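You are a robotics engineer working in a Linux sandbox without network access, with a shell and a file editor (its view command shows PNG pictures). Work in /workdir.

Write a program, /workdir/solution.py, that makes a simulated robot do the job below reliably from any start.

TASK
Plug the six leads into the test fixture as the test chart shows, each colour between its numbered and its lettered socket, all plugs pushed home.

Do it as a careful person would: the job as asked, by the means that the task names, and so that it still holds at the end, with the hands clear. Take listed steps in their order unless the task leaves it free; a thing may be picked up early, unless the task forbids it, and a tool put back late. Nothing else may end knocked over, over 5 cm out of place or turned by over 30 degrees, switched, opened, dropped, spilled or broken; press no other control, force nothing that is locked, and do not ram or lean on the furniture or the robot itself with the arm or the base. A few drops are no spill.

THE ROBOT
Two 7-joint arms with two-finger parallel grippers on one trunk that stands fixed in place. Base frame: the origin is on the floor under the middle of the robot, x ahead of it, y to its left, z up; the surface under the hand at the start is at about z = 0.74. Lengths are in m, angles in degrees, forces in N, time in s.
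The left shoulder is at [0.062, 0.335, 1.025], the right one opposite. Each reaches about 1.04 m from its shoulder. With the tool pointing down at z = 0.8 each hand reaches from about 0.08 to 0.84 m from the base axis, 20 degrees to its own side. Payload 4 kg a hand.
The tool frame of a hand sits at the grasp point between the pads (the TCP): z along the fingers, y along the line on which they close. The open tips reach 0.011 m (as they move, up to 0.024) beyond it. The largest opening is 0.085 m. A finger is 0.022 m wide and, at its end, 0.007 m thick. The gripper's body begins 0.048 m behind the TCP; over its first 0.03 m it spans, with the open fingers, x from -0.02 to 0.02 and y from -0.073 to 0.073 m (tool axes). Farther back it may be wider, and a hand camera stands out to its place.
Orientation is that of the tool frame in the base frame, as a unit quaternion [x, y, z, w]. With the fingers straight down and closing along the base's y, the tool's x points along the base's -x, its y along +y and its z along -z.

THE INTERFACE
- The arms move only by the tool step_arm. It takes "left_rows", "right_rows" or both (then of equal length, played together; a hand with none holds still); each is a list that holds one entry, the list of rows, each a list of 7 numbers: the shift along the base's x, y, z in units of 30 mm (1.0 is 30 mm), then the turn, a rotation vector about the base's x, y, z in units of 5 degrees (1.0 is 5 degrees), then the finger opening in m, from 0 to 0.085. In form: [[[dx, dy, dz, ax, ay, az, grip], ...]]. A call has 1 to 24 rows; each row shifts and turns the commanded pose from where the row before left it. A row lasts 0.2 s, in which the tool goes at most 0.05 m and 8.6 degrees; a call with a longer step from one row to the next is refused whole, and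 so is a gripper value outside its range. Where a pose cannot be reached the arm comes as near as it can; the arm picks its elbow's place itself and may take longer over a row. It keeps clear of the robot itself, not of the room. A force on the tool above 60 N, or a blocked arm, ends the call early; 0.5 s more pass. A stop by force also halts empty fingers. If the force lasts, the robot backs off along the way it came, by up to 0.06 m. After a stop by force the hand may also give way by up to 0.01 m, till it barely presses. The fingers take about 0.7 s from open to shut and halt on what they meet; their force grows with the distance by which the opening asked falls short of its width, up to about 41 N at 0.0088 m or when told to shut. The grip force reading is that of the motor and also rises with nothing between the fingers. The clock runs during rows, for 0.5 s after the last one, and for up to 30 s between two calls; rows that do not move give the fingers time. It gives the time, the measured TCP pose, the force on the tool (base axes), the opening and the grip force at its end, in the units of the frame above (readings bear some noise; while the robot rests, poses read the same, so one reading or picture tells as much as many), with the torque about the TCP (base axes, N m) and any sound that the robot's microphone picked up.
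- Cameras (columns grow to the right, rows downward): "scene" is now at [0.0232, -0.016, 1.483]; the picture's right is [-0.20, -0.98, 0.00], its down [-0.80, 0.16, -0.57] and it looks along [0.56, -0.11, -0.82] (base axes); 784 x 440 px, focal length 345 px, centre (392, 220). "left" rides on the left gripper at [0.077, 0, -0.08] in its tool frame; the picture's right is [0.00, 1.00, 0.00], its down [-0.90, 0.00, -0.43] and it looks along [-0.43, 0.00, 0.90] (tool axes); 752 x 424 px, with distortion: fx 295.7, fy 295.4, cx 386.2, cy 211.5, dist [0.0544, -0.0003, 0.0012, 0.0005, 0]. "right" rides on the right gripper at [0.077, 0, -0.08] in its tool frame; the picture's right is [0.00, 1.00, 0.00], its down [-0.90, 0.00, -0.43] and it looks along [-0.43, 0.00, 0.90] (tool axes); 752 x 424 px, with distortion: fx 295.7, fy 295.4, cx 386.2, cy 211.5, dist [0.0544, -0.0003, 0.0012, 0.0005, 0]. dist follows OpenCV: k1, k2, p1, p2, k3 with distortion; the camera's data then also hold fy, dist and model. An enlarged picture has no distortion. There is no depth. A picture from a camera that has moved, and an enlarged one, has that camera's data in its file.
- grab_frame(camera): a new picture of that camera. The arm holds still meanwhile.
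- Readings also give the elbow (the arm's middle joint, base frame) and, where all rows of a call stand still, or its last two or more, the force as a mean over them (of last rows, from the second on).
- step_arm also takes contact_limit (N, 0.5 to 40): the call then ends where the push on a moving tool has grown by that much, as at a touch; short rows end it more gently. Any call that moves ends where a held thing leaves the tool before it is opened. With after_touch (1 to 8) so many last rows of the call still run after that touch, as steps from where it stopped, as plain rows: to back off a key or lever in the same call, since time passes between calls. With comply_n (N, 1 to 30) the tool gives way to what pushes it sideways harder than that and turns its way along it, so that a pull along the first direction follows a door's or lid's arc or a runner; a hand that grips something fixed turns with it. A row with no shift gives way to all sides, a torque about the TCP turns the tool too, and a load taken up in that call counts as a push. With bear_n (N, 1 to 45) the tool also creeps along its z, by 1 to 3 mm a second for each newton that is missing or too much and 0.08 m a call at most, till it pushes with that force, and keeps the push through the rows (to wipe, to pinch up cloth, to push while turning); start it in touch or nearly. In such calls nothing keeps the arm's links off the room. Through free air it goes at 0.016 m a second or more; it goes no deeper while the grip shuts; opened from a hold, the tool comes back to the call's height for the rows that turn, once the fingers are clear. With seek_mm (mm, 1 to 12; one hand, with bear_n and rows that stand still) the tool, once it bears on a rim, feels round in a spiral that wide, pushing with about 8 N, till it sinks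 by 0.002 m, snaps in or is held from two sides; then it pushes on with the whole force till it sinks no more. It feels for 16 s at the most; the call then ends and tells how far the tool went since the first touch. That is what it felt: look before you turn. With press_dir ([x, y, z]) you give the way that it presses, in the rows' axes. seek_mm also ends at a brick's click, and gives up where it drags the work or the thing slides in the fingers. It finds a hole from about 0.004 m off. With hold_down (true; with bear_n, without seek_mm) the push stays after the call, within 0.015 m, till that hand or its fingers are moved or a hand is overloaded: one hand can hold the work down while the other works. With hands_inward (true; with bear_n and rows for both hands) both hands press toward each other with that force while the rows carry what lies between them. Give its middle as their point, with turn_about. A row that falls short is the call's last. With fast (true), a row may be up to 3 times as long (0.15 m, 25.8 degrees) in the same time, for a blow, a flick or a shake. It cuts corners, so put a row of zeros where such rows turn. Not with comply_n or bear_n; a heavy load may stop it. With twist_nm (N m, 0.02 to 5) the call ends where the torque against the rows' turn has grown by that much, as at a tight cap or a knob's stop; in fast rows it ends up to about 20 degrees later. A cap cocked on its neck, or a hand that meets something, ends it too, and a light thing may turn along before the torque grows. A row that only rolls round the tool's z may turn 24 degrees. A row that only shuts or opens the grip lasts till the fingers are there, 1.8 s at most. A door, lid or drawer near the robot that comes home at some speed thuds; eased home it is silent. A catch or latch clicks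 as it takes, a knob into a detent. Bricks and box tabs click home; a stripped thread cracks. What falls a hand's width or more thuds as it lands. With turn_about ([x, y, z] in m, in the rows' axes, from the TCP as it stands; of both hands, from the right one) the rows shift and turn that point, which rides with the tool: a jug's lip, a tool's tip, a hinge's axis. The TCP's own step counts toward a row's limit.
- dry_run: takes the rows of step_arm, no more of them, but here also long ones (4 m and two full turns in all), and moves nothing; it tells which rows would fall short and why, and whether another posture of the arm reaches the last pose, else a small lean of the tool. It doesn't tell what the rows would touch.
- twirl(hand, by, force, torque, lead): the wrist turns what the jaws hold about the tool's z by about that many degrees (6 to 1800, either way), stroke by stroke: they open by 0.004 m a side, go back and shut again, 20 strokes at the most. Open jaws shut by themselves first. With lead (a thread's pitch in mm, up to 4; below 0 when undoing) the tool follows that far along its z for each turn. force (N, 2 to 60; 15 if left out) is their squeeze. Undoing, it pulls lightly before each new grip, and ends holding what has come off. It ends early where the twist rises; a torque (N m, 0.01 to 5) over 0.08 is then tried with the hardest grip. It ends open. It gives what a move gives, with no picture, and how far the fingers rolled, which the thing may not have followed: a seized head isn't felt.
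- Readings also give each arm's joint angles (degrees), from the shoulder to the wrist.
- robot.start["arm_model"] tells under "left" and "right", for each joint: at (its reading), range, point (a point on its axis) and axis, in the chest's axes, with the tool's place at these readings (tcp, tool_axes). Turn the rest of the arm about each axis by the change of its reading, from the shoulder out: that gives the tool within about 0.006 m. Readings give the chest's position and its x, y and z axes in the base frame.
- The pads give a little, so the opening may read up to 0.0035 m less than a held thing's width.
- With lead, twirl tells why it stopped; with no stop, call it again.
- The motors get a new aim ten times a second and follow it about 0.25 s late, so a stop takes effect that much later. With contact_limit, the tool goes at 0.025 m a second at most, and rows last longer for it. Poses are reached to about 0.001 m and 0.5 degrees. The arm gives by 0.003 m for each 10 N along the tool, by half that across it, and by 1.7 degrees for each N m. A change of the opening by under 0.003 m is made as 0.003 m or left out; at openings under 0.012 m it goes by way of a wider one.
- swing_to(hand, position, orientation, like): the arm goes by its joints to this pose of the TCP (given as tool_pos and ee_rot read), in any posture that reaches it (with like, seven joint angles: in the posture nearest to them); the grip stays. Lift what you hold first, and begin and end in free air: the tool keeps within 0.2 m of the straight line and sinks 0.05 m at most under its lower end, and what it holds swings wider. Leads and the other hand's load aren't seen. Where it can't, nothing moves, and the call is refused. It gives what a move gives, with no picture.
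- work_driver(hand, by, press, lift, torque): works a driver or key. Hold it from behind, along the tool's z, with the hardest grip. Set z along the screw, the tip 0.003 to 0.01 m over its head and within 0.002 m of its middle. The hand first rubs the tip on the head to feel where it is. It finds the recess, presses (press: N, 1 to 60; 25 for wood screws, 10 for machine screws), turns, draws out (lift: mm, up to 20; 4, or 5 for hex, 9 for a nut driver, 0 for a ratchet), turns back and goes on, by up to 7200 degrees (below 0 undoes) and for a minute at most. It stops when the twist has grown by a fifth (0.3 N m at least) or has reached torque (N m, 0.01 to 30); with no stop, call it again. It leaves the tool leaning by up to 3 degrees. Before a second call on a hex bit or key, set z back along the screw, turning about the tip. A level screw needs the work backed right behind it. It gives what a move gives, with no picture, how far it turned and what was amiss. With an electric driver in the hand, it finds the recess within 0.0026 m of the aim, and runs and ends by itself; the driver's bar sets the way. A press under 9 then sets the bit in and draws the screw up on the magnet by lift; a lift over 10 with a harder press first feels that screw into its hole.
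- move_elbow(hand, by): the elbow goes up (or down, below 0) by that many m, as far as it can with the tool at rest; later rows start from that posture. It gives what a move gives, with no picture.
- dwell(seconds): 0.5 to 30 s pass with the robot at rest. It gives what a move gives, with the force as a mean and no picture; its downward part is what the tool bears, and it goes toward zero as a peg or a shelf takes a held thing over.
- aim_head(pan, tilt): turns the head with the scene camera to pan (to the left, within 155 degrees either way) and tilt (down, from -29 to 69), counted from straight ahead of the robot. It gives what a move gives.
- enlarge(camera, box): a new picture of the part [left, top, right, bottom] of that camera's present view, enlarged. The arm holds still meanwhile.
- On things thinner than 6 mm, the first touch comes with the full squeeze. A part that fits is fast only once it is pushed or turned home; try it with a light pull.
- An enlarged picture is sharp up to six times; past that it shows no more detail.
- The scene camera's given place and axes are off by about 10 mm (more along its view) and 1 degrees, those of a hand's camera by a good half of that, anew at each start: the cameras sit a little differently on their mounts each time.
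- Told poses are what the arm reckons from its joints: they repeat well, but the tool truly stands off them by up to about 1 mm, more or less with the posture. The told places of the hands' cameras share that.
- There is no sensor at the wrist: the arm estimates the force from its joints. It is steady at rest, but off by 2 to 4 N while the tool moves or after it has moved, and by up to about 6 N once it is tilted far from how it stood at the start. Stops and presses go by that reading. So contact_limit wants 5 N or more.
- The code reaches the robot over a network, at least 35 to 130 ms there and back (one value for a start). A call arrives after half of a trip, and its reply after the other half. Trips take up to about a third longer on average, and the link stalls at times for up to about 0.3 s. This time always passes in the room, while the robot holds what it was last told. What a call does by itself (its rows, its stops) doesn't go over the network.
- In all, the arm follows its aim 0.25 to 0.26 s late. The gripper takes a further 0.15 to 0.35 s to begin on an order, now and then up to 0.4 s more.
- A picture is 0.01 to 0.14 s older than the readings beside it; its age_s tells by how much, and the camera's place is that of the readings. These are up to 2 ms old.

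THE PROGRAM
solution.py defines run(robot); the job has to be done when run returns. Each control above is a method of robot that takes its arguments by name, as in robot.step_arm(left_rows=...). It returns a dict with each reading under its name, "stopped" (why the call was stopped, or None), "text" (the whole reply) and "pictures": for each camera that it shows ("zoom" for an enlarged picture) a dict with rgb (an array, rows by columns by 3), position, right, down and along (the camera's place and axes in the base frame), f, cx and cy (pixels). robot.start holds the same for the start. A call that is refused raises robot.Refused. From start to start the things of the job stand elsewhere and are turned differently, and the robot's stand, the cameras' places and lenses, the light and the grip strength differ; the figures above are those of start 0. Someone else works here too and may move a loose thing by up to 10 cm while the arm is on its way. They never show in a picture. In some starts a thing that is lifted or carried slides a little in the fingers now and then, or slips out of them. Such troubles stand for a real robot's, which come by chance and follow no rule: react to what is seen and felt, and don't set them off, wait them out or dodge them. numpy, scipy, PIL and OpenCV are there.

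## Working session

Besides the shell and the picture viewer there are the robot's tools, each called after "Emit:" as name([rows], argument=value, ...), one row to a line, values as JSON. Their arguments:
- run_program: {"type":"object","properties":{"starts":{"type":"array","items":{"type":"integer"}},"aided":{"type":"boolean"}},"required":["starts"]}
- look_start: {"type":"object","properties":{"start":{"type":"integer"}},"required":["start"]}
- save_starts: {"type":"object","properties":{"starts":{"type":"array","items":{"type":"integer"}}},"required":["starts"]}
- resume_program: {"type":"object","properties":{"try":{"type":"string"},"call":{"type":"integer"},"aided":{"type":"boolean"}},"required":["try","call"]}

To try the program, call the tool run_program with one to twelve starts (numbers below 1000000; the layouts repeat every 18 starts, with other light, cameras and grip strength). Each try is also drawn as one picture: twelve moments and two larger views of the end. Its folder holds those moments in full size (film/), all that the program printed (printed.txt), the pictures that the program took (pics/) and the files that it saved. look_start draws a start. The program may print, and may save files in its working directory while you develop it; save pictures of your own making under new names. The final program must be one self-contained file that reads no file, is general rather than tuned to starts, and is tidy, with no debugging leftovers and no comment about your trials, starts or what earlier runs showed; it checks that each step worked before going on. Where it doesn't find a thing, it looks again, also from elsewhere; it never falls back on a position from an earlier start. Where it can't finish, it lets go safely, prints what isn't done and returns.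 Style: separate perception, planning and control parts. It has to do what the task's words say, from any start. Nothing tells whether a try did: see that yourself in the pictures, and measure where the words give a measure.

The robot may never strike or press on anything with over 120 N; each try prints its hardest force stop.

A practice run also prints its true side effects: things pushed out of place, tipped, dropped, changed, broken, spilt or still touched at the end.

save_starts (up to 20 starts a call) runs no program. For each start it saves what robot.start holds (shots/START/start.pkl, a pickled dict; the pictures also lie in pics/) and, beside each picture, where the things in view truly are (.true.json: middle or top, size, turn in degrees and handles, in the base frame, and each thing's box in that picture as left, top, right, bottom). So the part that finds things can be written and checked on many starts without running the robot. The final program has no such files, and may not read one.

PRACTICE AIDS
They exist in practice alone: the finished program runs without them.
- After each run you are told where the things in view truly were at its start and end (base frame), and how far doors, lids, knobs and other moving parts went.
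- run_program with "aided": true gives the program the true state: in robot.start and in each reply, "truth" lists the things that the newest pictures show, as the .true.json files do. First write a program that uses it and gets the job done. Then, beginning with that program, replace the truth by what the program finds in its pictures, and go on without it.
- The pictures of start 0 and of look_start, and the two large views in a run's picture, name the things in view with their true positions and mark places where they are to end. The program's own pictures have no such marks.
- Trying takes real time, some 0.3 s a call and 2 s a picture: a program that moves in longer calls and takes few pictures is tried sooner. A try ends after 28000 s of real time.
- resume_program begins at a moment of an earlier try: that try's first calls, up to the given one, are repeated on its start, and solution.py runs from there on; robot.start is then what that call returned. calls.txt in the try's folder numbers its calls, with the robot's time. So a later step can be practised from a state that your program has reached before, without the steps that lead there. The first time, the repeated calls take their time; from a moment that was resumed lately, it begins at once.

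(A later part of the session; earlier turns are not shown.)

Emit:
run_program(starts=[1,3,4,5,7,9,6,11,14,15,16,17], aided=true)

```text
start 1: the program ran to its end; ended at 1307 s after 704 calls; force stops 0; side effects: none; picture: runs/016_start1/film.png
truly, at the start (base frame, m): red test lead middle [0.412, 0.348, 0.743]; red two-pin plug middle [0.565, 0.318, 0.746], turned -112.0 degrees; red barrel plug middle [0.541, 0.263, 0.746], turned -112.0 degrees; white test lead middle [0.396, 0.157, 0.743]; white two-pin plug middle [0.547, 0.196, 0.746], turned -86.0 degrees; white barrel plug middle [0.549, 0.136, 0.746], turned -86.0 degrees; orange test lead middle [0.426, 0.012, 0.743]; orange two-pin plug middle [0.576, 0.053, 0.746], turned -86.0 degrees; orange barrel plug middle [0.58, -0.007, 0.746], turned -86.0 degrees; yellow test lead middle [0.432, -0.102, 0.743]; yellow two-pin plug middle [0.576, -0.046, 0.746], turned -80.0 degrees; yellow barrel plug middle [0.587, -0.105, 0.746], turned -82.0 degrees; black test lead middle [0.417, -0.164, 0.743]; black two-pin plug middle [0.571, -0.174, 0.746], turned -100.0 degrees; black barrel plug middle [0.557, -0.233, 0.746], turned -109.0 degrees; blue test lead middle [0.454, -0.249, 0.744]
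truly, at the end (base frame, m): red test lead middle [0.544, -0.055, 0.765]; red two-pin plug middle [0.664, 0.12, 0.79], turned -90.0 degrees; red barrel plug middle [0.662, -0.23, 0.79], turned -91.0 degrees; white test lead middle [0.532, 0.057, 0.761]; white two-pin plug middle [0.663, 0.165, 0.79], turned -90.0 degrees; white barrel plug middle [0.663, -0.095, 0.79], turned -90.0 degrees; orange test lead middle [0.522, -0.075, 0.759]; orange two-pin plug middle [0.664, 0.03, 0.79], turned -90.0 degrees; orange barrel plug middle [0.662, -0.185, 0.789], turned -91.0 degrees; yellow test lead middle [0.537, 0.088, 0.761]; yellow two-pin plug middle [0.663, 0.255, 0.79], turned -89.0 degrees; yellow barrel plug middle [0.663, -0.05, 0.79], turned -91.0 degrees; black test lead middle [0.546, -0.103, 0.761]; black two-pin plug middle [0.663, 0.075, 0.79], turned -90.0 degrees; black barrel plug middle [0.663, -0.275, 0.79], turned -91.0 degrees; blue test lead middle [0.543, 0.027, 0.766]
black two-pin plug: it has moved
black two-pin plug: it has moved
yellow barrel plug: it has moved
yellow barrel plug: it does not sit in the fingers as it was taken
yellow barrel plug: it has moved
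yellow barrel plug: the fingers came down on something
All twelve plugs are home.

start 3: the program ran to its end; ended at 1087 s after 585 calls; force stops 0; side effects: none; picture: runs/016_start3/film.png
truly, at the start (base frame, m): red test lead middle [0.274, 0.308, 0.744]; red two-pin plug middle [0.407, 0.403, 0.746], turned -63.0 degrees; red barrel plug middle [0.412, 0.347, 0.746], turned -59.0 degrees; white test lead middle [0.341, 0.263, 0.743]; white two-pin plug middle [0.49, 0.301, 0.746], turned -87.0 degrees; white barrel plug middle [0.496, 0.241, 0.746], turned -91.0 degrees; orange test lead middle [0.317, 0.215, 0.744]; orange two-pin plug middle [0.466, 0.176, 0.746], turned -113.0 degrees; orange barrel plug middle [0.445, 0.126, 0.746], turned -119.0 degrees; yellow test lead middle [0.344, 0.009, 0.743]; yellow two-pin plug middle [0.486, 0.073, 0.746], turned -77.0 degrees; yellow barrel plug middle [0.499, 0.014, 0.746], turned -77.0 degrees; black test lead middle [0.328, -0.134, 0.744]; black two-pin plug middle [0.47, -0.073, 0.746], turned -82.0 degrees; black barrel plug middle [0.484, -0.131, 0.746], turned -82.0 degrees; blue test lead middle [0.331, -0.186, 0.744]
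truly, at the end (base frame, m): red test lead middle [0.472, 0.069, 0.786]; red two-pin plug middle [0.563, 0.22, 0.79], turned -90.0 degrees; red barrel plug middle [0.563, -0.13, 0.79], turned -93.0 degrees; white test lead middle [0.471, 0.111, 0.781]; white two-pin plug middle [0.564, 0.265, 0.79], turned -90.0 degrees; white barrel plug middle [0.563, 0.005, 0.79], turned -91.0 degrees; orange test lead middle [0.424, 0.032, 0.757]; orange two-pin plug middle [0.564, 0.13, 0.79], turned -90.0 degrees; orange barrel plug middle [0.563, -0.085, 0.79], turned -90.0 degrees; yellow test lead middle [0.466, 0.18, 0.772]; yellow two-pin plug middle [0.564, 0.355, 0.79], turned -90.0 degrees; yellow barrel plug middle [0.562, 0.05, 0.789], turned -90.0 degrees; black test lead middle [0.446, -0.001, 0.761]; black two-pin plug middle [0.564, 0.175, 0.79], turned -90.0 degrees; black barrel plug middle [0.563, -0.175, 0.79], turned -91.0 degrees; blue test lead middle [0.452, 0.133, 0.779]
blue two-pin plug: it has moved
All twelve plugs are home.

start 4: the program ran to its end; ended at 1022 s after 567 calls; force stops 0; side effects: none; picture: runs/016_start4/film.png
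truly, at the start (base frame, m): red test lead middle [0.411, 0.43, 0.743]; red two-pin plug middle [0.565, 0.408, 0.746], turned -109.0 degrees; red barrel plug middle [0.545, 0.352, 0.746], turned -109.0 degrees; white test lead middle [0.325, 0.243, 0.742]; white two-pin plug middle [0.48, 0.231, 0.746], turned -106.0 degrees; white barrel plug middle [0.463, 0.173, 0.746], turned -106.0 degrees; orange test lead middle [0.395, 0.122, 0.743]; orange two-pin plug middle [0.55, 0.115, 0.746], turned -104.0 degrees; orange barrel plug middle [0.535, 0.057, 0.746], turned -104.0 degrees; yellow test lead middle [0.387, -0.05, 0.743]; yellow two-pin plug middle [0.532, 0.0, 0.746], turned -83.0 degrees; yellow barrel plug middle [0.543, -0.059, 0.746], turned -82.0 degrees; black test lead middle [0.294, -0.074, 0.741]; black two-pin plug middle [0.443, -0.027, 0.746], turned -84.0 degrees; black barrel plug middle [0.448, -0.087, 0.746], turned -84.0 degrees; blue test lead middle [0.318, -0.201, 0.742]
truly, at the end (base frame, m): red test lead middle [0.492, 0.004, 0.766]; red two-pin plug middle [0.614, 0.17, 0.79], turned -90.0 degrees; red barrel plug middle [0.612, -0.18, 0.79], turned -91.0 degrees; white test lead middle [0.478, 0.091, 0.762]; white two-pin plug middle [0.614, 0.215, 0.79], turned -90.0 degrees; white barrel plug middle [0.613, -0.045, 0.79], turned -91.0 degrees; orange test lead middle [0.473, -0.028, 0.759]; orange two-pin plug middle [0.614, 0.08, 0.79], turned -90.0 degrees; orange barrel plug middle [0.613, -0.135, 0.79], turned -91.0 degrees; yellow test lead middle [0.51, 0.106, 0.774]; yellow two-pin plug middle [0.614, 0.305, 0.79], turned -90.0 degrees; yellow barrel plug middle [0.613, 0.0, 0.79], turned -92.0 degrees; black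 test lead middle [0.497, -0.031, 0.761]; black two-pin plug middle [0.614, 0.125, 0.79], turned -90.0 degrees; black barrel plug middle [0.613, -0.225, 0.79], turned -91.0 degrees; blue test lead middle [0.492, 0.079, 0.769]
All twelve plugs are home.

start 5: the program ran to its end; ended at 1846 s after 1042 calls; force stops 2, the hardest at 78 N; side effects: none; picture: runs/016_start5/film.png
truly, at the start (base frame, m): red test lead middle [0.475, 0.394, 0.743]; red two-pin plug middle [0.626, 0.36, 0.746], turned -114.0 degrees; red barrel plug middle [0.601, 0.305, 0.746], turned -114.0 degrees; white test lead middle [0.476, 0.205, 0.743]; white two-pin plug middle [0.63, 0.18, 0.746], turned -111.0 degrees; white barrel plug middle [0.608, 0.124, 0.746], turned -111.0 degrees; orange test lead middle [0.455, 0.048, 0.743]; orange two-pin plug middle [0.609, 0.067, 0.746], turned -94.0 degrees; orange barrel plug middle [0.604, 0.007, 0.746], turned -94.0 degrees; yellow test lead middle [0.427, -0.038, 0.743]; yellow two-pin plug middle [0.582, -0.045, 0.746], turned -104.0 degrees; yellow barrel plug middle [0.567, -0.103, 0.746], turned -104.0 degrees; black test lead middle [0.326, -0.088, 0.739]; black two-pin plug middle [0.491, -0.064, 0.747], turned -85.0 degrees; black barrel plug middle [0.458, -0.089, 0.746], turned -72.0 degrees; blue test lead middle [0.466, -0.201, 0.743]
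truly, at the end (base frame, m): red test lead middle [0.544, -0.063, 0.768]; red two-pin plug middle [0.664, 0.12, 0.79], turned -89.0 degrees; red barrel plug middle [0.663, -0.23, 0.79], turned -91.0 degrees; white test lead middle [0.558, 0.026, 0.773]; white two-pin plug middle [0.664, 0.165, 0.79], turned -90.0 degrees; white barrel plug middle [0.662, -0.095, 0.79], turned -91.0 degrees; orange test lead middle [0.544, -0.026, 0.768]; orange two-pin plug middle [0.664, 0.03, 0.79], turned -90.0 degrees; orange barrel plug middle [0.663, -0.185, 0.79], turned 90.0 degrees; yellow test lead middle [0.541, 0.078, 0.764]; yellow two-pin plug middle [0.664, 0.255, 0.79], turned -89.0 degrees; yellow barrel plug middle [0.663, -0.05, 0.79], turned -90.0 degrees; black test lead middle [0.56, -0.101, 0.768]; black two-pin plug middle [0.664, 0.074, 0.79], turned -89.0 degrees; black barrel plug middle [0.663, -0.275, 0.79], turned -90.0 degrees; blue test lead middle [0.576, -0.009, 0.783]
orange barrel plug: it has moved
orange barrel plug: it has moved
orange barrel plug: it has moved
orange barrel plug: it has moved
orange barrel plug: the right hand did not get where it was sent
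red barrel plug: it did not snap home
orange barrel plug: the right hand did not get where it was sent
orange barrel plug: it has moved
blue barrel plug: it did not find the socket
All twelve plugs are home.

start 7: the program ran to its end; ended at 1383 s after 805 calls; force stops 0; side effects: none; picture: runs/016_start7/film.png
truly, at the start (base frame, m): red test lead middle [0.456, 0.296, 0.743]; red two-pin plug middle [0.611, 0.29, 0.746], turned -104.0 degrees; red barrel plug middle [0.596, 0.231, 0.746], turned -104.0 degrees; white test lead middle [0.493, 0.118, 0.743]; white two-pin plug middle [0.633, 0.188, 0.746], turned -76.0 degrees; white barrel plug middle [0.647, 0.131, 0.746], turned -76.0 degrees; orange test lead middle [0.519, 0.093, 0.745]; orange two-pin plug middle [0.684, 0.075, 0.746], turned -103.0 degrees; orange barrel plug middle [0.643, 0.023, 0.746], turned -100.0 degrees; yellow test lead middle [0.525, -0.092, 0.743]; yellow two-pin plug middle [0.667, -0.046, 0.746], turned -74.0 degrees; yellow barrel plug middle [0.683, -0.103, 0.746], turned -74.0 degrees; black test lead middle [0.427, -0.102, 0.742]; black two-pin plug middle [0.58, -0.073, 0.746], turned -90.0 degrees; black barrel plug middle [0.579, -0.133, 0.746], turned -90.0 degrees; blue test lead middle [0.528, -0.246, 0.743]
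truly, at the end (base frame, m): red test lead middle [0.593, -0.054, 0.765]; red two-pin plug middle [0.714, 0.12, 0.79], turned -90.0 degrees; red barrel plug middle [0.713, -0.23, 0.789], turned -91.0 degrees; white test lead middle [0.581, 0.049, 0.76]; white two-pin plug middle [0.714, 0.165, 0.79], turned -90.0 degrees; white barrel plug middle [0.713, -0.095, 0.79], turned -90.0 degrees; orange test lead middle [0.573, -0.073, 0.758]; orange two-pin plug middle [0.714, 0.03, 0.79], turned -90.0 degrees; orange barrel plug middle [0.712, -0.185, 0.789], turned -91.0 degrees; yellow test lead middle [0.59, 0.084, 0.759]; yellow two-pin plug middle [0.714, 0.255, 0.79], turned -90.0 degrees; yellow barrel plug middle [0.713, -0.05, 0.79], turned -90.0 degrees; black test lead middle [0.594, -0.1, 0.763]; black two-pin plug middle [0.714, 0.075, 0.79], turned -90.0 degrees; black barrel plug middle [0.712, -0.274, 0.79], turned -92.0 degrees; blue test lead middle [0.529, -0.163, 0.757]
black two-pin plug: it has moved
blue two-pin plug: the fingers shut to 21.8 mm
blue two-pin plug: the fingers shut to 21.8 mm
blue two-pin plug: the fingers shut to 13.3 mm
blue two-pin plug: the fingers shut to 12.9 mm
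blue two-pin plug: the fingers shut to 13.3 mm
blue two-pin plug: the fingers shut to 12.9 mm
blue two-pin plug: the fingers shut to 13.3 mm
blue two-pin plug: the fingers shut to 21.5 mm
blue two-pin plug: the fingers shut to 13.3 mm
blue two-pin plug: the fingers shut to 12.9 mm
blue two-pin plug: the fingers shut to 12.9 mm
Not plugged in: blue two-pin

start 9: the program ran to its end; ended at 1147 s after 604 calls; force stops 0; side effects: none; picture: runs/016_start9/film.png
truly, at the start (base frame, m): red test lead middle [0.424, 0.472, 0.743]; red two-pin plug middle [0.576, 0.439, 0.746], turned -113.0 degrees; red barrel plug middle [0.551, 0.384, 0.746], turned -113.0 degrees; white test lead middle [0.418, 0.209, 0.743]; white two-pin plug middle [0.551, 0.289, 0.746], turned -70.0 degrees; white barrel plug middle [0.571, 0.233, 0.746], turned -70.0 degrees; orange test lead middle [0.4, 0.101, 0.743]; orange two-pin plug middle [0.532, 0.183, 0.746], turned -69.0 degrees; orange barrel plug middle [0.552, 0.126, 0.746], turned -69.0 degrees; yellow test lead middle [0.412, -0.05, 0.744]; yellow two-pin plug middle [0.53, 0.046, 0.746], turned -68.0 degrees; yellow barrel plug middle [0.564, -0.004, 0.746], turned -61.0 degrees; black test lead middle [0.368, -0.034, 0.745]; black two-pin plug middle [0.522, -0.081, 0.747], turned -109.0 degrees; black barrel plug middle [0.485, -0.124, 0.747], turned -124.0 degrees; blue test lead middle [0.393, -0.171, 0.743]
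truly, at the end (base frame, m): red test lead middle [0.493, 0.047, 0.765]; red two-pin plug middle [0.613, 0.22, 0.79], turned -90.0 degrees; red barrel plug middle [0.613, -0.13, 0.79], turned -90.0 degrees; white test lead middle [0.5, 0.177, 0.763]; white two-pin plug middle [0.614, 0.265, 0.79], turned -90.0 degrees; white barrel plug middle [0.612, 0.006, 0.79], turned -93.0 degrees; orange test lead middle [0.532, 0.073, 0.772]; orange two-pin plug middle [0.614, 0.13, 0.79], turned -90.0 degrees; orange barrel plug middle [0.613, -0.085, 0.79], turned -91.0 degrees; yellow test lead middle [0.495, 0.195, 0.763]; yellow two-pin plug middle [0.614, 0.355, 0.79], turned -90.0 degrees; yellow barrel plug middle [0.613, 0.05, 0.79], turned -90.0 degrees; black test lead middle [0.502, 0.02, 0.762]; black two-pin plug middle [0.614, 0.175, 0.79], turned -90.0 degrees; black barrel plug middle [0.613, -0.175, 0.79], turned -92.0 degrees; blue test lead middle [0.529, 0.133, 0.777]
black barrel plug: it has moved
All twelve plugs are home.

start 6: the program ran to its end; ended at 1118 s after 601 calls; force stops 0; side effects: none; picture: runs/016_start6/film.png
truly, at the start (base frame, m): red test lead middle [0.398, 0.253, 0.743]; red two-pin plug middle [0.553, 0.267, 0.746], turned -96.0 degrees; red barrel plug middle [0.546, 0.208, 0.746], turned -96.0 degrees; white test lead middle [0.406, 0.081, 0.743]; white two-pin plug middle [0.554, 0.129, 0.746], turned -83.0 degrees; white barrel plug middle [0.56, 0.069, 0.746], turned -83.0 degrees; orange test lead middle [0.361, -0.01, 0.743]; orange two-pin plug middle [0.513, 0.025, 0.746], turned -88.0 degrees; orange barrel plug middle [0.514, -0.035, 0.746], turned -88.0 degrees; yellow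 test lead middle [0.422, -0.122, 0.743]; yellow two-pin plug middle [0.572, -0.082, 0.746], turned -86.0 degrees; yellow barrel plug middle [0.575, -0.142, 0.746], turned -86.0 degrees; black test lead middle [0.353, -0.268, 0.745]; black two-pin plug middle [0.507, -0.209, 0.746], turned -73.0 degrees; black barrel plug middle [0.495, -0.261, 0.747], turned -72.0 degrees; blue test lead middle [0.364, -0.293, 0.743]
truly, at the end (base frame, m): red test lead middle [0.492, -0.103, 0.767]; red two-pin plug middle [0.614, 0.07, 0.79], turned -90.0 degrees; red barrel plug middle [0.612, -0.28, 0.79], turned -91.0 degrees; white test lead middle [0.48, 0.0, 0.76]; white two-pin plug middle [0.613, 0.115, 0.79], turned -90.0 degrees; white barrel plug middle [0.613, -0.145, 0.79], turned -91.0 degrees; orange test lead middle [0.477, -0.105, 0.758]; orange two-pin plug middle [0.614, -0.02, 0.79], turned -90.0 degrees; orange barrel plug middle [0.613, -0.235, 0.79], turned -91.0 degrees; yellow test lead middle [0.489, 0.034, 0.761]; yellow two-pin plug middle [0.614, 0.205, 0.79], turned -90.0 degrees; yellow barrel plug middle [0.613, -0.1, 0.79], turned -90.0 degrees; black test lead middle [0.493, -0.151, 0.764]; black two-pin plug middle [0.614, 0.025, 0.79], turned -90.0 degrees; black barrel plug middle [0.613, -0.325, 0.79], turned -91.0 degrees; blue test lead middle [0.493, -0.017, 0.767]
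white barrel plug: it slipped in the fingers
All twelve plugs are home.

start 11: the program ran to its end; ended at 1182 s after 670 calls; force stops 0; side effects: none; picture: runs/016_start11/film.png
truly, at the start (base frame, m): red test lead middle [0.463, 0.215, 0.743]; red two-pin plug middle [0.615, 0.246, 0.746], turned -90.0 degrees; red barrel plug middle [0.615, 0.186, 0.746], turned -90.0 degrees; white test lead middle [0.417, 0.035, 0.743]; white two-pin plug middle [0.564, 0.086, 0.746], turned -82.0 degrees; white barrel plug middle [0.571, 0.026, 0.746], turned -82.0 degrees; orange test lead middle [0.441, -0.055, 0.743]; orange two-pin plug middle [0.596, -0.041, 0.746], turned -96.0 degrees; orange barrel plug middle [0.589, -0.101, 0.746], turned -96.0 degrees; yellow test lead middle [0.459, -0.184, 0.743]; yellow two-pin plug middle [0.612, -0.158, 0.746], turned -92.0 degrees; yellow barrel plug middle [0.61, -0.218, 0.746], turned -92.0 degrees; black test lead middle [0.377, -0.137, 0.743]; black two-pin plug middle [0.528, -0.175, 0.747], turned -116.0 degrees; black barrel plug middle [0.502, -0.229, 0.747], turned -116.0 degrees; blue test lead middle [0.439, -0.366, 0.743]
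truly, at the end (base frame, m): red test lead middle [0.543, -0.155, 0.767]; red two-pin plug middle [0.664, 0.02, 0.79], turned -90.0 degrees; red barrel plug middle [0.663, -0.33, 0.791], turned -91.0 degrees; white test lead middle [0.53, -0.051, 0.759]; white two-pin plug middle [0.664, 0.065, 0.79], turned -90.0 degrees; white barrel plug middle [0.663, -0.195, 0.789], turned -90.0 degrees; orange test lead middle [0.523, -0.176, 0.758]; orange two-pin plug middle [0.664, -0.07, 0.79], turned -90.0 degrees; orange barrel plug middle [0.663, -0.285, 0.789], turned -91.0 degrees; yellow test lead middle [0.54, -0.02, 0.76]; yellow two-pin plug middle [0.663, 0.155, 0.79], turned -89.0 degrees; yellow barrel plug middle [0.663, -0.15, 0.79], turned -90.0 degrees; black test lead middle [0.544, -0.202, 0.762]; black two-pin plug middle [0.664, -0.025, 0.79], turned -90.0 degrees; black barrel plug middle [0.662, -0.375, 0.79], turned -91.0 degrees; blue test lead middle [0.543, -0.067, 0.765]
red two-pin plug: it slipped in the fingers
red barrel plug: the fingers shut to 0.0 mm
All twelve plugs are home.

start 14: the program ran to its end; ended at 1051 s after 602 calls; force stops 0; side effects: none; picture: runs/016_start14/film.png
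truly, at the start (base frame, m): red test lead middle [0.363, 0.294, 0.742]; red two-pin plug middle [0.517, 0.317, 0.746], turned -93.0 degrees; red barrel plug middle [0.513, 0.257, 0.746], turned -93.0 degrees; white test lead middle [0.474, 0.207, 0.743]; white two-pin plug middle [0.629, 0.211, 0.746], turned -100.0 degrees; white barrel plug middle [0.618, 0.152, 0.746], turned -100.0 degrees; orange test lead middle [0.476, 0.068, 0.743]; orange two-pin plug middle [0.631, 0.06, 0.746], turned -104.0 degrees; orange barrel plug middle [0.616, 0.002, 0.746], turned -104.0 degrees; yellow test lead middle [0.441, -0.132, 0.743]; yellow two-pin plug middle [0.581, -0.064, 0.746], turned -76.0 degrees; yellow barrel plug middle [0.596, -0.123, 0.746], turned -76.0 degrees; black test lead middle [0.429, -0.236, 0.743]; black two-pin plug middle [0.569, -0.17, 0.746], turned -73.0 degrees; black barrel plug middle [0.582, -0.226, 0.746], turned -84.0 degrees; blue test lead middle [0.457, -0.293, 0.743]
truly, at the end (base frame, m): red test lead middle [0.545, -0.059, 0.762]; red two-pin plug middle [0.664, 0.12, 0.79], turned -90.0 degrees; red barrel plug middle [0.663, -0.23, 0.79], turned -90.0 degrees; white test lead middle [0.529, 0.036, 0.758]; white two-pin plug middle [0.664, 0.165, 0.79], turned -90.0 degrees; white barrel plug middle [0.663, -0.095, 0.79], turned -90.0 degrees; orange test lead middle [0.54, -0.034, 0.76]; orange two-pin plug middle [0.664, 0.03, 0.79], turned -90.0 degrees; orange barrel plug middle [0.662, -0.185, 0.79], turned -91.0 degrees; yellow test lead middle [0.544, 0.07, 0.763]; yellow two-pin plug middle [0.664, 0.255, 0.79], turned -90.0 degrees; yellow barrel plug middle [0.662, -0.05, 0.79], turned -90.0 degrees; black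 test lead middle [0.581, -0.065, 0.776]; black two-pin plug middle [0.664, 0.075, 0.79], turned -89.0 degrees; black barrel plug middle [0.663, -0.274, 0.79], turned -93.0 degrees; blue test lead middle [0.573, 0.015, 0.791]
All twelve plugs are home.

start 15: the program ran to its end; ended at 1094 s after 595 calls; force stops 0; side effects: none; picture: runs/016_start15/film.png
truly, at the start (base frame, m): red test lead middle [0.395, 0.33, 0.743]; red two-pin plug middle [0.54, 0.273, 0.746], turned -122.0 degrees; red barrel plug middle [0.507, 0.223, 0.746], turned -122.0 degrees; white test lead middle [0.424, 0.153, 0.743]; white two-pin plug middle [0.58, 0.157, 0.746], turned -100.0 degrees; white barrel plug middle [0.569, 0.098, 0.746], turned -100.0 degrees; orange test lead middle [0.419, 0.028, 0.743]; orange two-pin plug middle [0.571, 0.056, 0.746], turned -91.0 degrees; orange barrel plug middle [0.57, -0.004, 0.746], turned -91.0 degrees; yellow test lead middle [0.424, -0.156, 0.744]; yellow two-pin plug middle [0.566, -0.092, 0.746], turned -75.0 degrees; yellow barrel plug middle [0.578, -0.149, 0.746], turned -76.0 degrees; black test lead middle [0.386, -0.181, 0.744]; black two-pin plug middle [0.545, -0.209, 0.747], turned -107.0 degrees; black barrel plug middle [0.512, -0.26, 0.746], turned -106.0 degrees; blue test lead middle [0.427, -0.304, 0.743]
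truly, at the end (base frame, m): red test lead middle [0.492, -0.102, 0.766]; red two-pin plug middle [0.614, 0.07, 0.79], turned -90.0 degrees; red barrel plug middle [0.613, -0.28, 0.79], turned -91.0 degrees; white test lead middle [0.484, 0.01, 0.759]; white two-pin plug middle [0.614, 0.115, 0.79], turned -91.0 degrees; white barrel plug middle [0.613, -0.145, 0.79], turned -91.0 degrees; orange test lead middle [0.506, -0.098, 0.759]; orange two-pin plug middle [0.614, -0.02, 0.79], turned -90.0 degrees; orange barrel plug middle [0.613, -0.235, 0.79], turned -92.0 degrees; yellow test lead middle [0.489, 0.04, 0.759]; yellow two-pin plug middle [0.614, 0.205, 0.79], turned -90.0 degrees; yellow barrel plug middle [0.613, -0.1, 0.79], turned -91.0 degrees; black test lead middle [0.495, -0.148, 0.76]; black two-pin plug middle [0.614, 0.025, 0.79], turned -89.0 degrees; black barrel plug middle [0.613, -0.325, 0.79], turned -90.0 degrees; blue test lead middle [0.493, -0.016, 0.766]
All twelve plugs are home.

start 16: the program ran to its end; ended at 1089 s after 587 calls; force stops 0; side effects: none; picture: runs/016_start16/film.png
truly, at the start (base frame, m): red test lead middle [0.415, 0.403, 0.743]; red two-pin plug middle [0.543, 0.46, 0.746], turned -88.0 degrees; red barrel plug middle [0.579, 0.416, 0.746], turned -80.0 degrees; white test lead middle [0.416, 0.34, 0.743]; white two-pin plug middle [0.569, 0.34, 0.746], turned -99.0 degrees; white barrel plug middle [0.564, 0.29, 0.746], turned -99.0 degrees; orange test lead middle [0.395, 0.193, 0.743]; orange two-pin plug middle [0.549, 0.21, 0.746], turned -95.0 degrees; orange barrel plug middle [0.543, 0.15, 0.746], turned -95.0 degrees; yellow test lead middle [0.402, 0.015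, 0.743]; yellow two-pin plug middle [0.539, 0.057, 0.746], turned -67.0 degrees; yellow barrel plug middle [0.562, 0.001, 0.746], turned -67.0 degrees; black test lead middle [0.305, 0.009, 0.742]; black two-pin plug middle [0.458, 0.033, 0.746], turned -92.0 degrees; black barrel plug middle [0.455, -0.027, 0.746], turned -92.0 degrees; blue test lead middle [0.362, -0.22, 0.743]
truly, at the end (base frame, m): red test lead middle [0.517, 0.048, 0.776]; red two-pin plug middle [0.614, 0.22, 0.79], turned -90.0 degrees; red barrel plug middle [0.613, -0.13, 0.79], turned -90.0 degrees; white test lead middle [0.514, 0.119, 0.765]; white two-pin plug middle [0.614, 0.265, 0.79], turned -89.0 degrees; white barrel plug middle [0.613, 0.005, 0.79], turned -90.0 degrees; orange test lead middle [0.477, 0.042, 0.756]; orange two-pin plug middle [0.614, 0.13, 0.79], turned -90.0 degrees; orange barrel plug middle [0.613, -0.085, 0.79], turned -91.0 degrees; yellow test lead middle [0.495, 0.17, 0.761]; yellow two-pin plug middle [0.613, 0.354, 0.79], turned -87.0 degrees; yellow barrel plug middle [0.612, 0.05, 0.789], turned -90.0 degrees; black test lead middle [0.498, -0.008, 0.762]; black two-pin plug middle [0.614, 0.175, 0.79], turned -90.0 degrees; black barrel plug middle [0.613, -0.175, 0.79], turned -90.0 degrees; blue test lead middle [0.497, 0.136, 0.762]
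red barrel plug: the left hand did not get where it was sent
red barrel plug: the fingers shut to 0.4 mm
All twelve plugs are home.

start 17: the program ran to its end; ended at 1125 s after 604 calls; force stops 0; side effects: none; picture: runs/016_start17/film.png
truly, at the start (base frame, m): red test lead middle [0.312, 0.259, 0.742]; red two-pin plug middle [0.465, 0.287, 0.746], turned -91.0 degrees; red barrel plug middle [0.464, 0.227, 0.746], turned -91.0 degrees; white test lead middle [0.397, 0.145, 0.744]; white two-pin plug middle [0.524, 0.221, 0.746], turned -77.0 degrees; white barrel plug middle [0.555, 0.169, 0.746], turned -78.0 degrees; orange test lead middle [0.403, 0.094, 0.743]; orange two-pin plug middle [0.569, 0.103, 0.746], turned -94.0 degrees; orange barrel plug middle [0.538, 0.056, 0.746], turned -93.0 degrees; yellow test lead middle [0.4, -0.024, 0.743]; yellow two-pin plug middle [0.555, -0.012, 0.746], turned -97.0 degrees; yellow barrel plug middle [0.547, -0.072, 0.746], turned -97.0 degrees; black test lead middle [0.398, -0.19, 0.743]; black two-pin plug middle [0.534, -0.115, 0.746], turned -72.0 degrees; black barrel plug middle [0.552, -0.173, 0.746], turned -72.0 degrees; blue test lead middle [0.451, -0.344, 0.743]
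truly, at the end (base frame, m): red test lead middle [0.497, 0.007, 0.766]; red two-pin plug middle [0.614, 0.17, 0.79], turned -90.0 degrees; red barrel plug middle [0.613, -0.18, 0.79], turned -90.0 degrees; white test lead middle [0.486, 0.092, 0.757]; white two-pin plug middle [0.613, 0.215, 0.79], turned -90.0 degrees; white barrel plug middle [0.613, -0.045, 0.79], turned 89.0 degrees; orange test lead middle [0.479, -0.003, 0.757]; orange two-pin plug middle [0.614, 0.08, 0.79], turned -90.0 degrees; orange barrel plug middle [0.613, -0.135, 0.79], turned -91.0 degrees; yellow test lead middle [0.489, 0.136, 0.759]; yellow two-pin plug middle [0.614, 0.305, 0.79], turned -90.0 degrees; yellow barrel plug middle [0.613, 0.0, 0.79], turned -90.0 degrees; black test lead middle [0.502, -0.06, 0.76]; black two-pin plug middle [0.614, 0.125, 0.79], turned -89.0 degrees; black barrel plug middle [0.613, -0.225, 0.79], turned -91.0 degrees; blue test lead middle [0.495, 0.07, 0.766]
All twelve plugs are home.
```

```bash
cd /workdir; cp -r src dev/src_v4; python3 dev/turns.py 016; grep -n "force\b\|60 N\|stopped" runs/016_start5/log.txt | head; df -h /workdir | tail -1
```

```text
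1: oB oT kB wT yT 5.kT:e!ihm 6.kT:e!ihm 7.yB:e!ihm 8.yB:eR!iwt 9.yB:e!ihm 10.bT:AR bB 12.rB:AR rT 14.yB:e!dos 15.yB:s kT yB rB wB bT
3: oT wT yT oB yB wB 6.rB:AR rT 8.kT:e+ kB 10.bT:AR bB rB 13.bT:e!ihm 14.bT:e+
4: kB oB oT kT wT 5.rB:AR rT yT wB yB rB 11.bT:AR bB bT
5: wT oT yT yB kB 5.oB:R kT 7.bT:AR 8.bB:e+ 9.bT:p-21r-29+ 10.oB:e!ihm 11.oB:e!ihm 12.wB:e+ 13.rB:AR rT 15.oB:e!ihm 16.oB:s 17.oB:e!ihm 18.oB:eR!iws 19.rB:-P-P-R!nsh rB 21.oB:eR!iws 22.oB:e!ihm<Ce> 23.bB:e-R!fts bB 25.oB:s oB
6: yB kB oB oT wT yT 6.wB:!itf 7.rB:AR rT 9.wB:p-12+ 10.kT:e+ rB 12.bT:AR bB bT
7: yB kB oB oT wT 5.yT:e+ 6.kT:e!ihm 7.kT:e+ wB 9.rB:AR rT 11.bT:AR rB 13.bB:e+ 14.bT:!t2m 15.bT:e!t2m 16.bT:e!t1m 17.bT:!t1m 18.bT:!t1m 19.bT:e!t1m 20.bT:!t1m 21.bT:!t2m 22.bT:e!t1m 23.bT:e!t1m 24.bT:!t1m
9: wT yB oB oT yT 5.kB:e!ihm 6.kB:e+ kT 8.bT:As bB 10.bT:R bT wB 13.rB:AR rT rB
11: wT 1.kB:e+ yB oB oT 5.yT:e+ kT 7.bT:AR bB wB bT 11.rB:AR 12.rT:!itf rT 14.rB:-P-!t0m<Ep>P+
14: wT oT yT 3.wB:e+ yB kT kB oB 8.rB:AR rT rB 11.bT:AR bB bT
15: oT wT yT yB 4.kT:e+ kB 6.oB:eR oB wB 9.rB:AR rT rB 12.bT:AR bB bT
16: yB kB oB wT oT 5.yT:e+ kT 7.wB:e+ 8.bT:AR bB bT 11.rB:AsR!iws 12.rB:As!t0m rT 14.rB:s rB
17: kB wT oT yT kT oB 6.bT:AR yB 8.wB:eR wB bB 11.rB:AR rT rB bT
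252:[656 1208s]    step_arm stopped in row 8 (right hand): the force on the tool changed by as much as was asked; the commanded pose now lies on the row's line, as far along as the tool got
254:[658 1210s]    step_arm stopped in row 2 (right hand): the force on the tool changed by as much as was asked; the commanded pose now lies on the row's line, as far along as the tool got
256:[662 1218s]    step_arm stops so far: 1, the hardest at 60 N | stopped in row 5 (right hand): the force on the tool passed its limit at 60 N (the readings are from after the stop)
257:[663 1219s]    step_arm stops so far: 2, the hardest at 78 N | stopped in row 4 (right hand): the force on the tool passed its limit at 78 N (the readings are from after the stop)
341:[744 1348s]    step_arm stops so far: 2, the hardest at 78 N | stopped in row 1 (right hand): the held thing left the tool
483:[876 1545s]    step_arm stops so far: 2, the hardest at 78 N | stopped in row 11 (right hand): the force on the tool changed by as much as was asked; the commanded pose now lies on the row's line, as far along as the tool got
486:[878 1548s]    step_arm stops so far: 2, the hardest at 78 N | stopped in row 2 (right hand): the force on the tool changed by as much as was asked; the commanded pose now lies on the row's line, as far along as the tool got
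/dev/vda        252G  6.0G   76G   8% /
```

View /workdir/runs/016_start7/film.png

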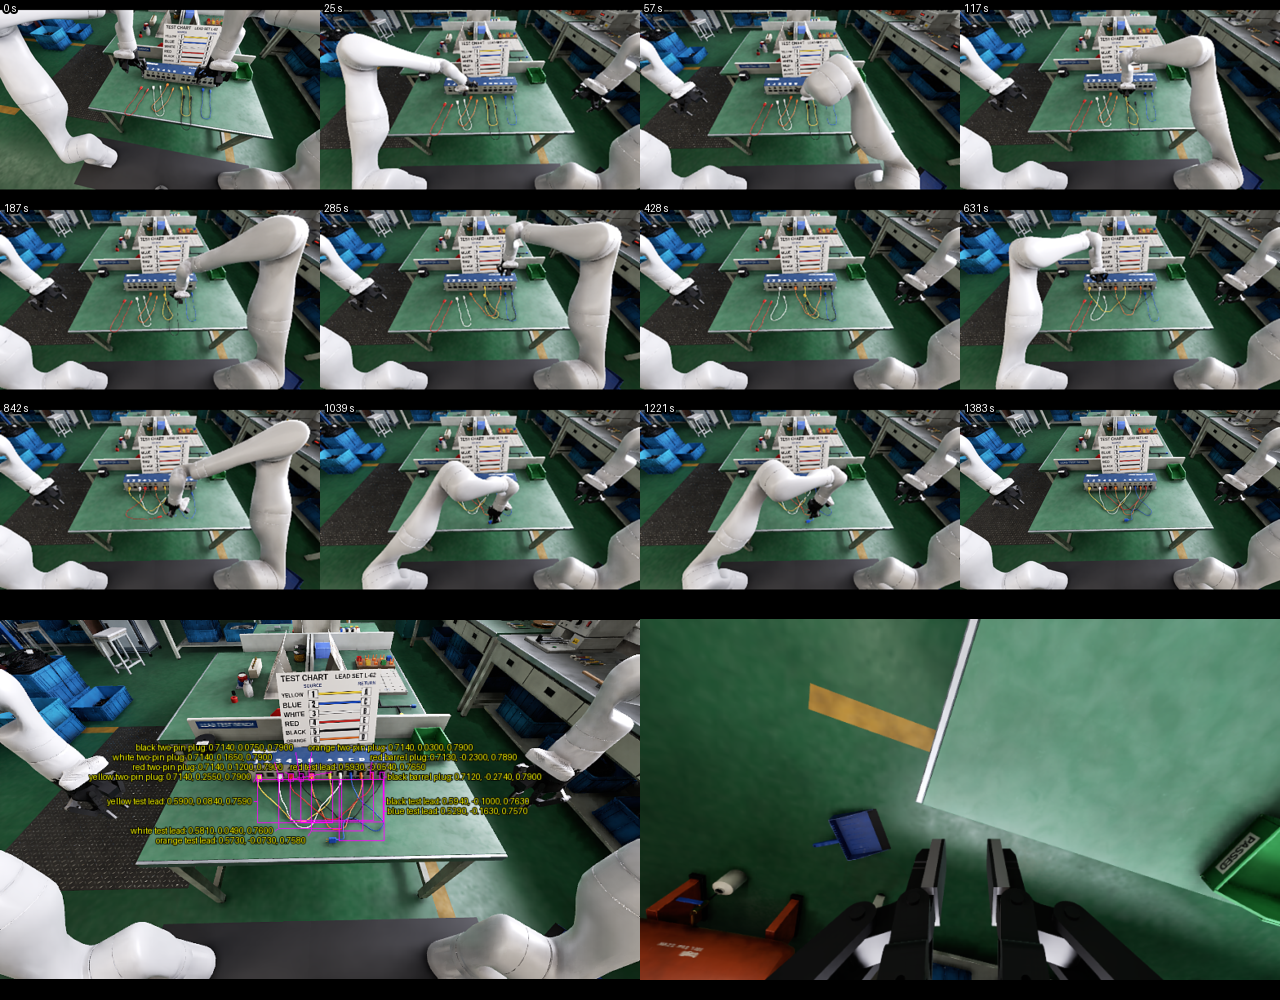

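```bash
cd /workdir/dev; python3 turns.py 016_start7 '[11,14,15,16,17,21]' 190; cat gv.py; python3 gv.py 016 '{7:[14,15,16,17,21]}'
```

```text
[444 798s] ===== aside blue two-pin (678.6 -225.2 746.4 | 0.0 0.0 0.0) q0.95
[453 813s] measure_plug blue two-pin (678.9 -225.7 746.4 | -1.6 0.0 -0.0) q0.95 (4.5s)
[453 813s] inspect right
[453 813s] way_out [-15.   0.   5.] stay=False
[457 820s] grasp (-16.0 -0.0 -5.9 | -0.0 -0.0 0.0) open 29 yaw -2 snag 0 entry [0. 0. 0.]
[458 820s] fit_plug 1 blue two-pin (678.8 -225.5 745.9 | -1.7 0.0 -0.0) q1.00 moved (-0.1 0.2 -0.5 | -0.1 0.0 -0.0) (0.5s)
[460 824s] took (15.5 -0.0 5.1 | 0.0 -0.2 0.0) 18.7
[464 830s] resting_pose (417.0 -83.3 741.3 | 59.9 0.2 0.0)
[474 854s] __init__ blub(-49,-277,0,q0.8) blut(-318,-68,112,q0.9) redb(-271,7,-75,q1.0)
[547 979s] ===== plain blue two-pin (406.8 -76.9 746.4 | 112.5 0.0 0.0) q0.94
[556 992s] measure_plug blue two-pin (405.0 -76.8 750.6 | 113.6 -0.0 0.0) q0.96 (3.4s)
[556 992s] inspect left
[556 992s] way_out [  6. -14.   5.] stay=False
[560 1001s] grasp (-5.0 -0.0 -3.2 | 0.0 12.0 0.0) open 29 yaw 114 snag 0 entry [0. 0. 0.]
[561 1001s] fit_plug 1 blue two-pin (406.2 -76.9 750.8 | 112.7 -0.0 0.0) q0.85 moved (-0.6 -1.0 0.2 | -0.9 -0.0 0.0) (0.2s)
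[564 1006s] PRINT blue two-pin plug: the fingers shut to 21.8 mm
[570 1014s] __init__ blut(-318,-67,112,q0.9)
[570 1014s] ===== plain blue two-pin (406.8 -76.9 746.4 | 112.5 0.0 0.0) q0.94
[579 1027s] measure_plug blue two-pin (405.1 -76.2 750.7 | 113.0 -0.0 0.0) q0.95 (4.2s)
[579 1027s] inspect left
[579 1027s] way_out [ 11. -11.   5.] stay=False
[584 1039s] grasp (-5.0 -0.0 -3.2 | 0.0 12.0 0.0) open 29 yaw 113 snag 0 entry [12.  0. 14.]
[585 1039s] fit_plug 1 blue two-pin (406.2 -76.5 751.0 | 112.4 -0.0 0.0) q0.85 moved (-0.7 -1.0 0.4 | -0.6 -0.0 0.0) (0.1s)
[588 1044s] PRINT blue two-pin plug: the fingers shut to 21.8 mm
[594 1052s] __init__ blut(-318,-67,112,q0.9)
[594 1052s] ===== plain blue two-pin (406.8 -76.9 746.4 | 112.5 0.0 0.0) q0.94
[603 1066s] measure_plug blue two-pin (405.2 -76.1 750.5 | 112.9 -0.0 0.0) q0.96 (2.2s)
[603 1066s] inspect left
[603 1066s] way_out [4. 4. 5.] stay=False
[608 1078s] grasp (-5.0 0.0 -3.2 | 0.0 12.0 -0.0) open 29 yaw 113 snag 0 entry [ 0. 12. 14.]
[609 1078s] fit_plug 1 blue two-pin (406.0 -76.0 750.4 | 112.2 -0.0 0.0) q0.85 moved (-0.2 -0.8 -0.2 | -0.7 -0.0 0.0) (0.1s)
[612 1083s] PRINT blue two-pin plug: the fingers shut to 13.3 mm
[618 1090s] __init__ blut(-316,-62,112,q0.9)
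[618 1090s] ===== plain blue two-pin (408.8 -71.9 746.4 | 112.5 0.0 0.0) q0.94
[627 1104s] measure_plug blue two-pin (406.7 -70.5 751.2 | 110.4 0.0 0.0) q0.96 (2.9s)
[627 1104s] inspect left
[627 1104s] way_out [  6. -14.   5.] stay=False
[631 1114s] grasp (6.0 0.0 -5.9 | 0.0 -0.0 0.0) open 29 yaw 110 snag 0 entry [0. 0. 0.]
[632 1114s] fit_plug 1 blue two-pin (407.6 -70.7 750.9 | 109.4 -0.0 0.0) q0.90 moved (-0.5 -0.8 -0.3 | -1.1 -0.0 0.0) (0.2s)
[635 1119s] PRINT blue two-pin plug: the fingers shut to 12.9 mm
[641 1126s] __init__ blut(-314,-56,105,q0.9)
[711 1238s] ===== plain blue two-pin (415.8 -58.9 746.4 | 105.0 0.0 0.0) q0.92
[720 1252s] measure_plug blue two-pin (414.9 -58.0 750.6 | 101.3 -0.0 0.0) q0.96 (2.6s)
[720 1252s] inspect left
[720 1252s] way_out [  6. -14.   5.] stay=False
[724 1262s] grasp (-3.0 -0.0 -5.9 | 0.0 -0.0 0.0) open 29 yaw 101 snag 0 entry [0. 0. 0.]
[725 1262s] fit_plug 1 blue two-pin (415.5 -57.9 749.8 | 100.0 -0.0 0.0) q0.92 moved (-0.0 -0.6 -0.8 | -1.3 -0.0 0.0) (0.1s)
[728 1267s] PRINT blue two-pin plug: the fingers shut to 21.5 mm
[734 1274s] __init__ blut(-308,-49,105,q0.9)
exec(open('/workdir/dev/load.py').read())
# usage: gv.py NNN '{start:[turn idx]}' : per turn close view, clutter map with fingers, last look
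import turns as TT
def panel(run,ids):
    T=TT.turns(run); R=list(recs(run,'find_clutter,grasp,fit_plug,cord_on'))
    for i in ids:
        lo,hi=T[i]['call'],T[i+1]['call'] if i+1<len(T) else 1e9
        rs=[r for r in R if lo<=r[1]<hi]
        fc=[r for r in rs if r[0]=='find_clutter']; g=[r for r in rs if r[0]=='grasp']
        if not fc: continue
        (sights,plug,bz),_,cl=fc[0][2];so=getattr(cl,'solids',np.zeros((0,3)));cl=getattr(cl,'tops',cl)
        def crop(view,pl,half=0.045):
            c=view.project(pl.frame.origin);h=half*view.scale_at(pl.frame.origin)
            M=np.float32([[140/h,0,140-c[0]*140/h],[0,140/h,140-c[1]*140/h]])
            im=cv2.warpAffine(bgr(view.rgb),M,(280,280))
            px=view.project(pl.frame.outer(BODY[pl.kind]))@M[:,:2].T+M[:,2]
            cv2.polylines(im,[cv2.convexHull(np.int32(px))],True,(255,0,255),1)
            return im[::-1,::-1].copy()
        ims=[label(crop(sights[0].view,plug),f'{run[9:]}:{i} {T[i]["n"]} {T[i]["f"]}')]
        sh=Sheet.square(Frame(plug.frame.origin),0.05,0.1/279);im=np.zeros((280,280,3),np.uint8)
        for p,c in zip(cl,sh.cell(cl)):
            col=cv2.applyColorMap(np.uint8([[min((p[2]-bz)/0.04,1)*255]]),cv2.COLORMAP_JET)[0,0].tolist();cv2.circle(im,tuple(np.int32(c)),2,col,-1)
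        for c in sh.cell(so): cv2.circle(im,tuple(np.int32(c)),0,(0,0,0),-1)
        for part in (BODY[plug.kind],SLEEVE): cv2.polylines(im,[cv2.convexHull(np.int32(sh.cell(plug.frame.outer(part))))],True,(255,0,255),1)
        if g:
            gr=g[0][2][1]
            for pose,col in ((gr.landing,(128,128,128)),(gr.pose,(255,255,255))):
                for s in (-1,1): cv2.polylines(im,[cv2.convexHull(np.int32(sh.cell(pose.outer(box_part((-.011,.011),(s*gr.opening/2,s*(gr.opening/2+.007)),(0,))))))],True,col,1)
        ims.append(im)
        last=[r for r in rs if r[0]=='fit_plug' and len(r[2][0][0])==1]
        ims.append(crop(last[-1][2][0][0][0].view,last[-1][2][0][1],0.035) if last else im*0)
        yield np.hstack(ims)
if __name__=='__main__':
    ims=[im for s,idx in eval(sys.argv[2]).items() for im in panel(f'{sys.argv[1]}_start{s}',idx)]
    if len(ims)%2: ims.append(ims[0]*0)
    cv2.imwrite('/workdir/dev/b.png',np.vstack([np.hstack(ims[i:i+2]) for i in range(0,len(ims),2)]))
```

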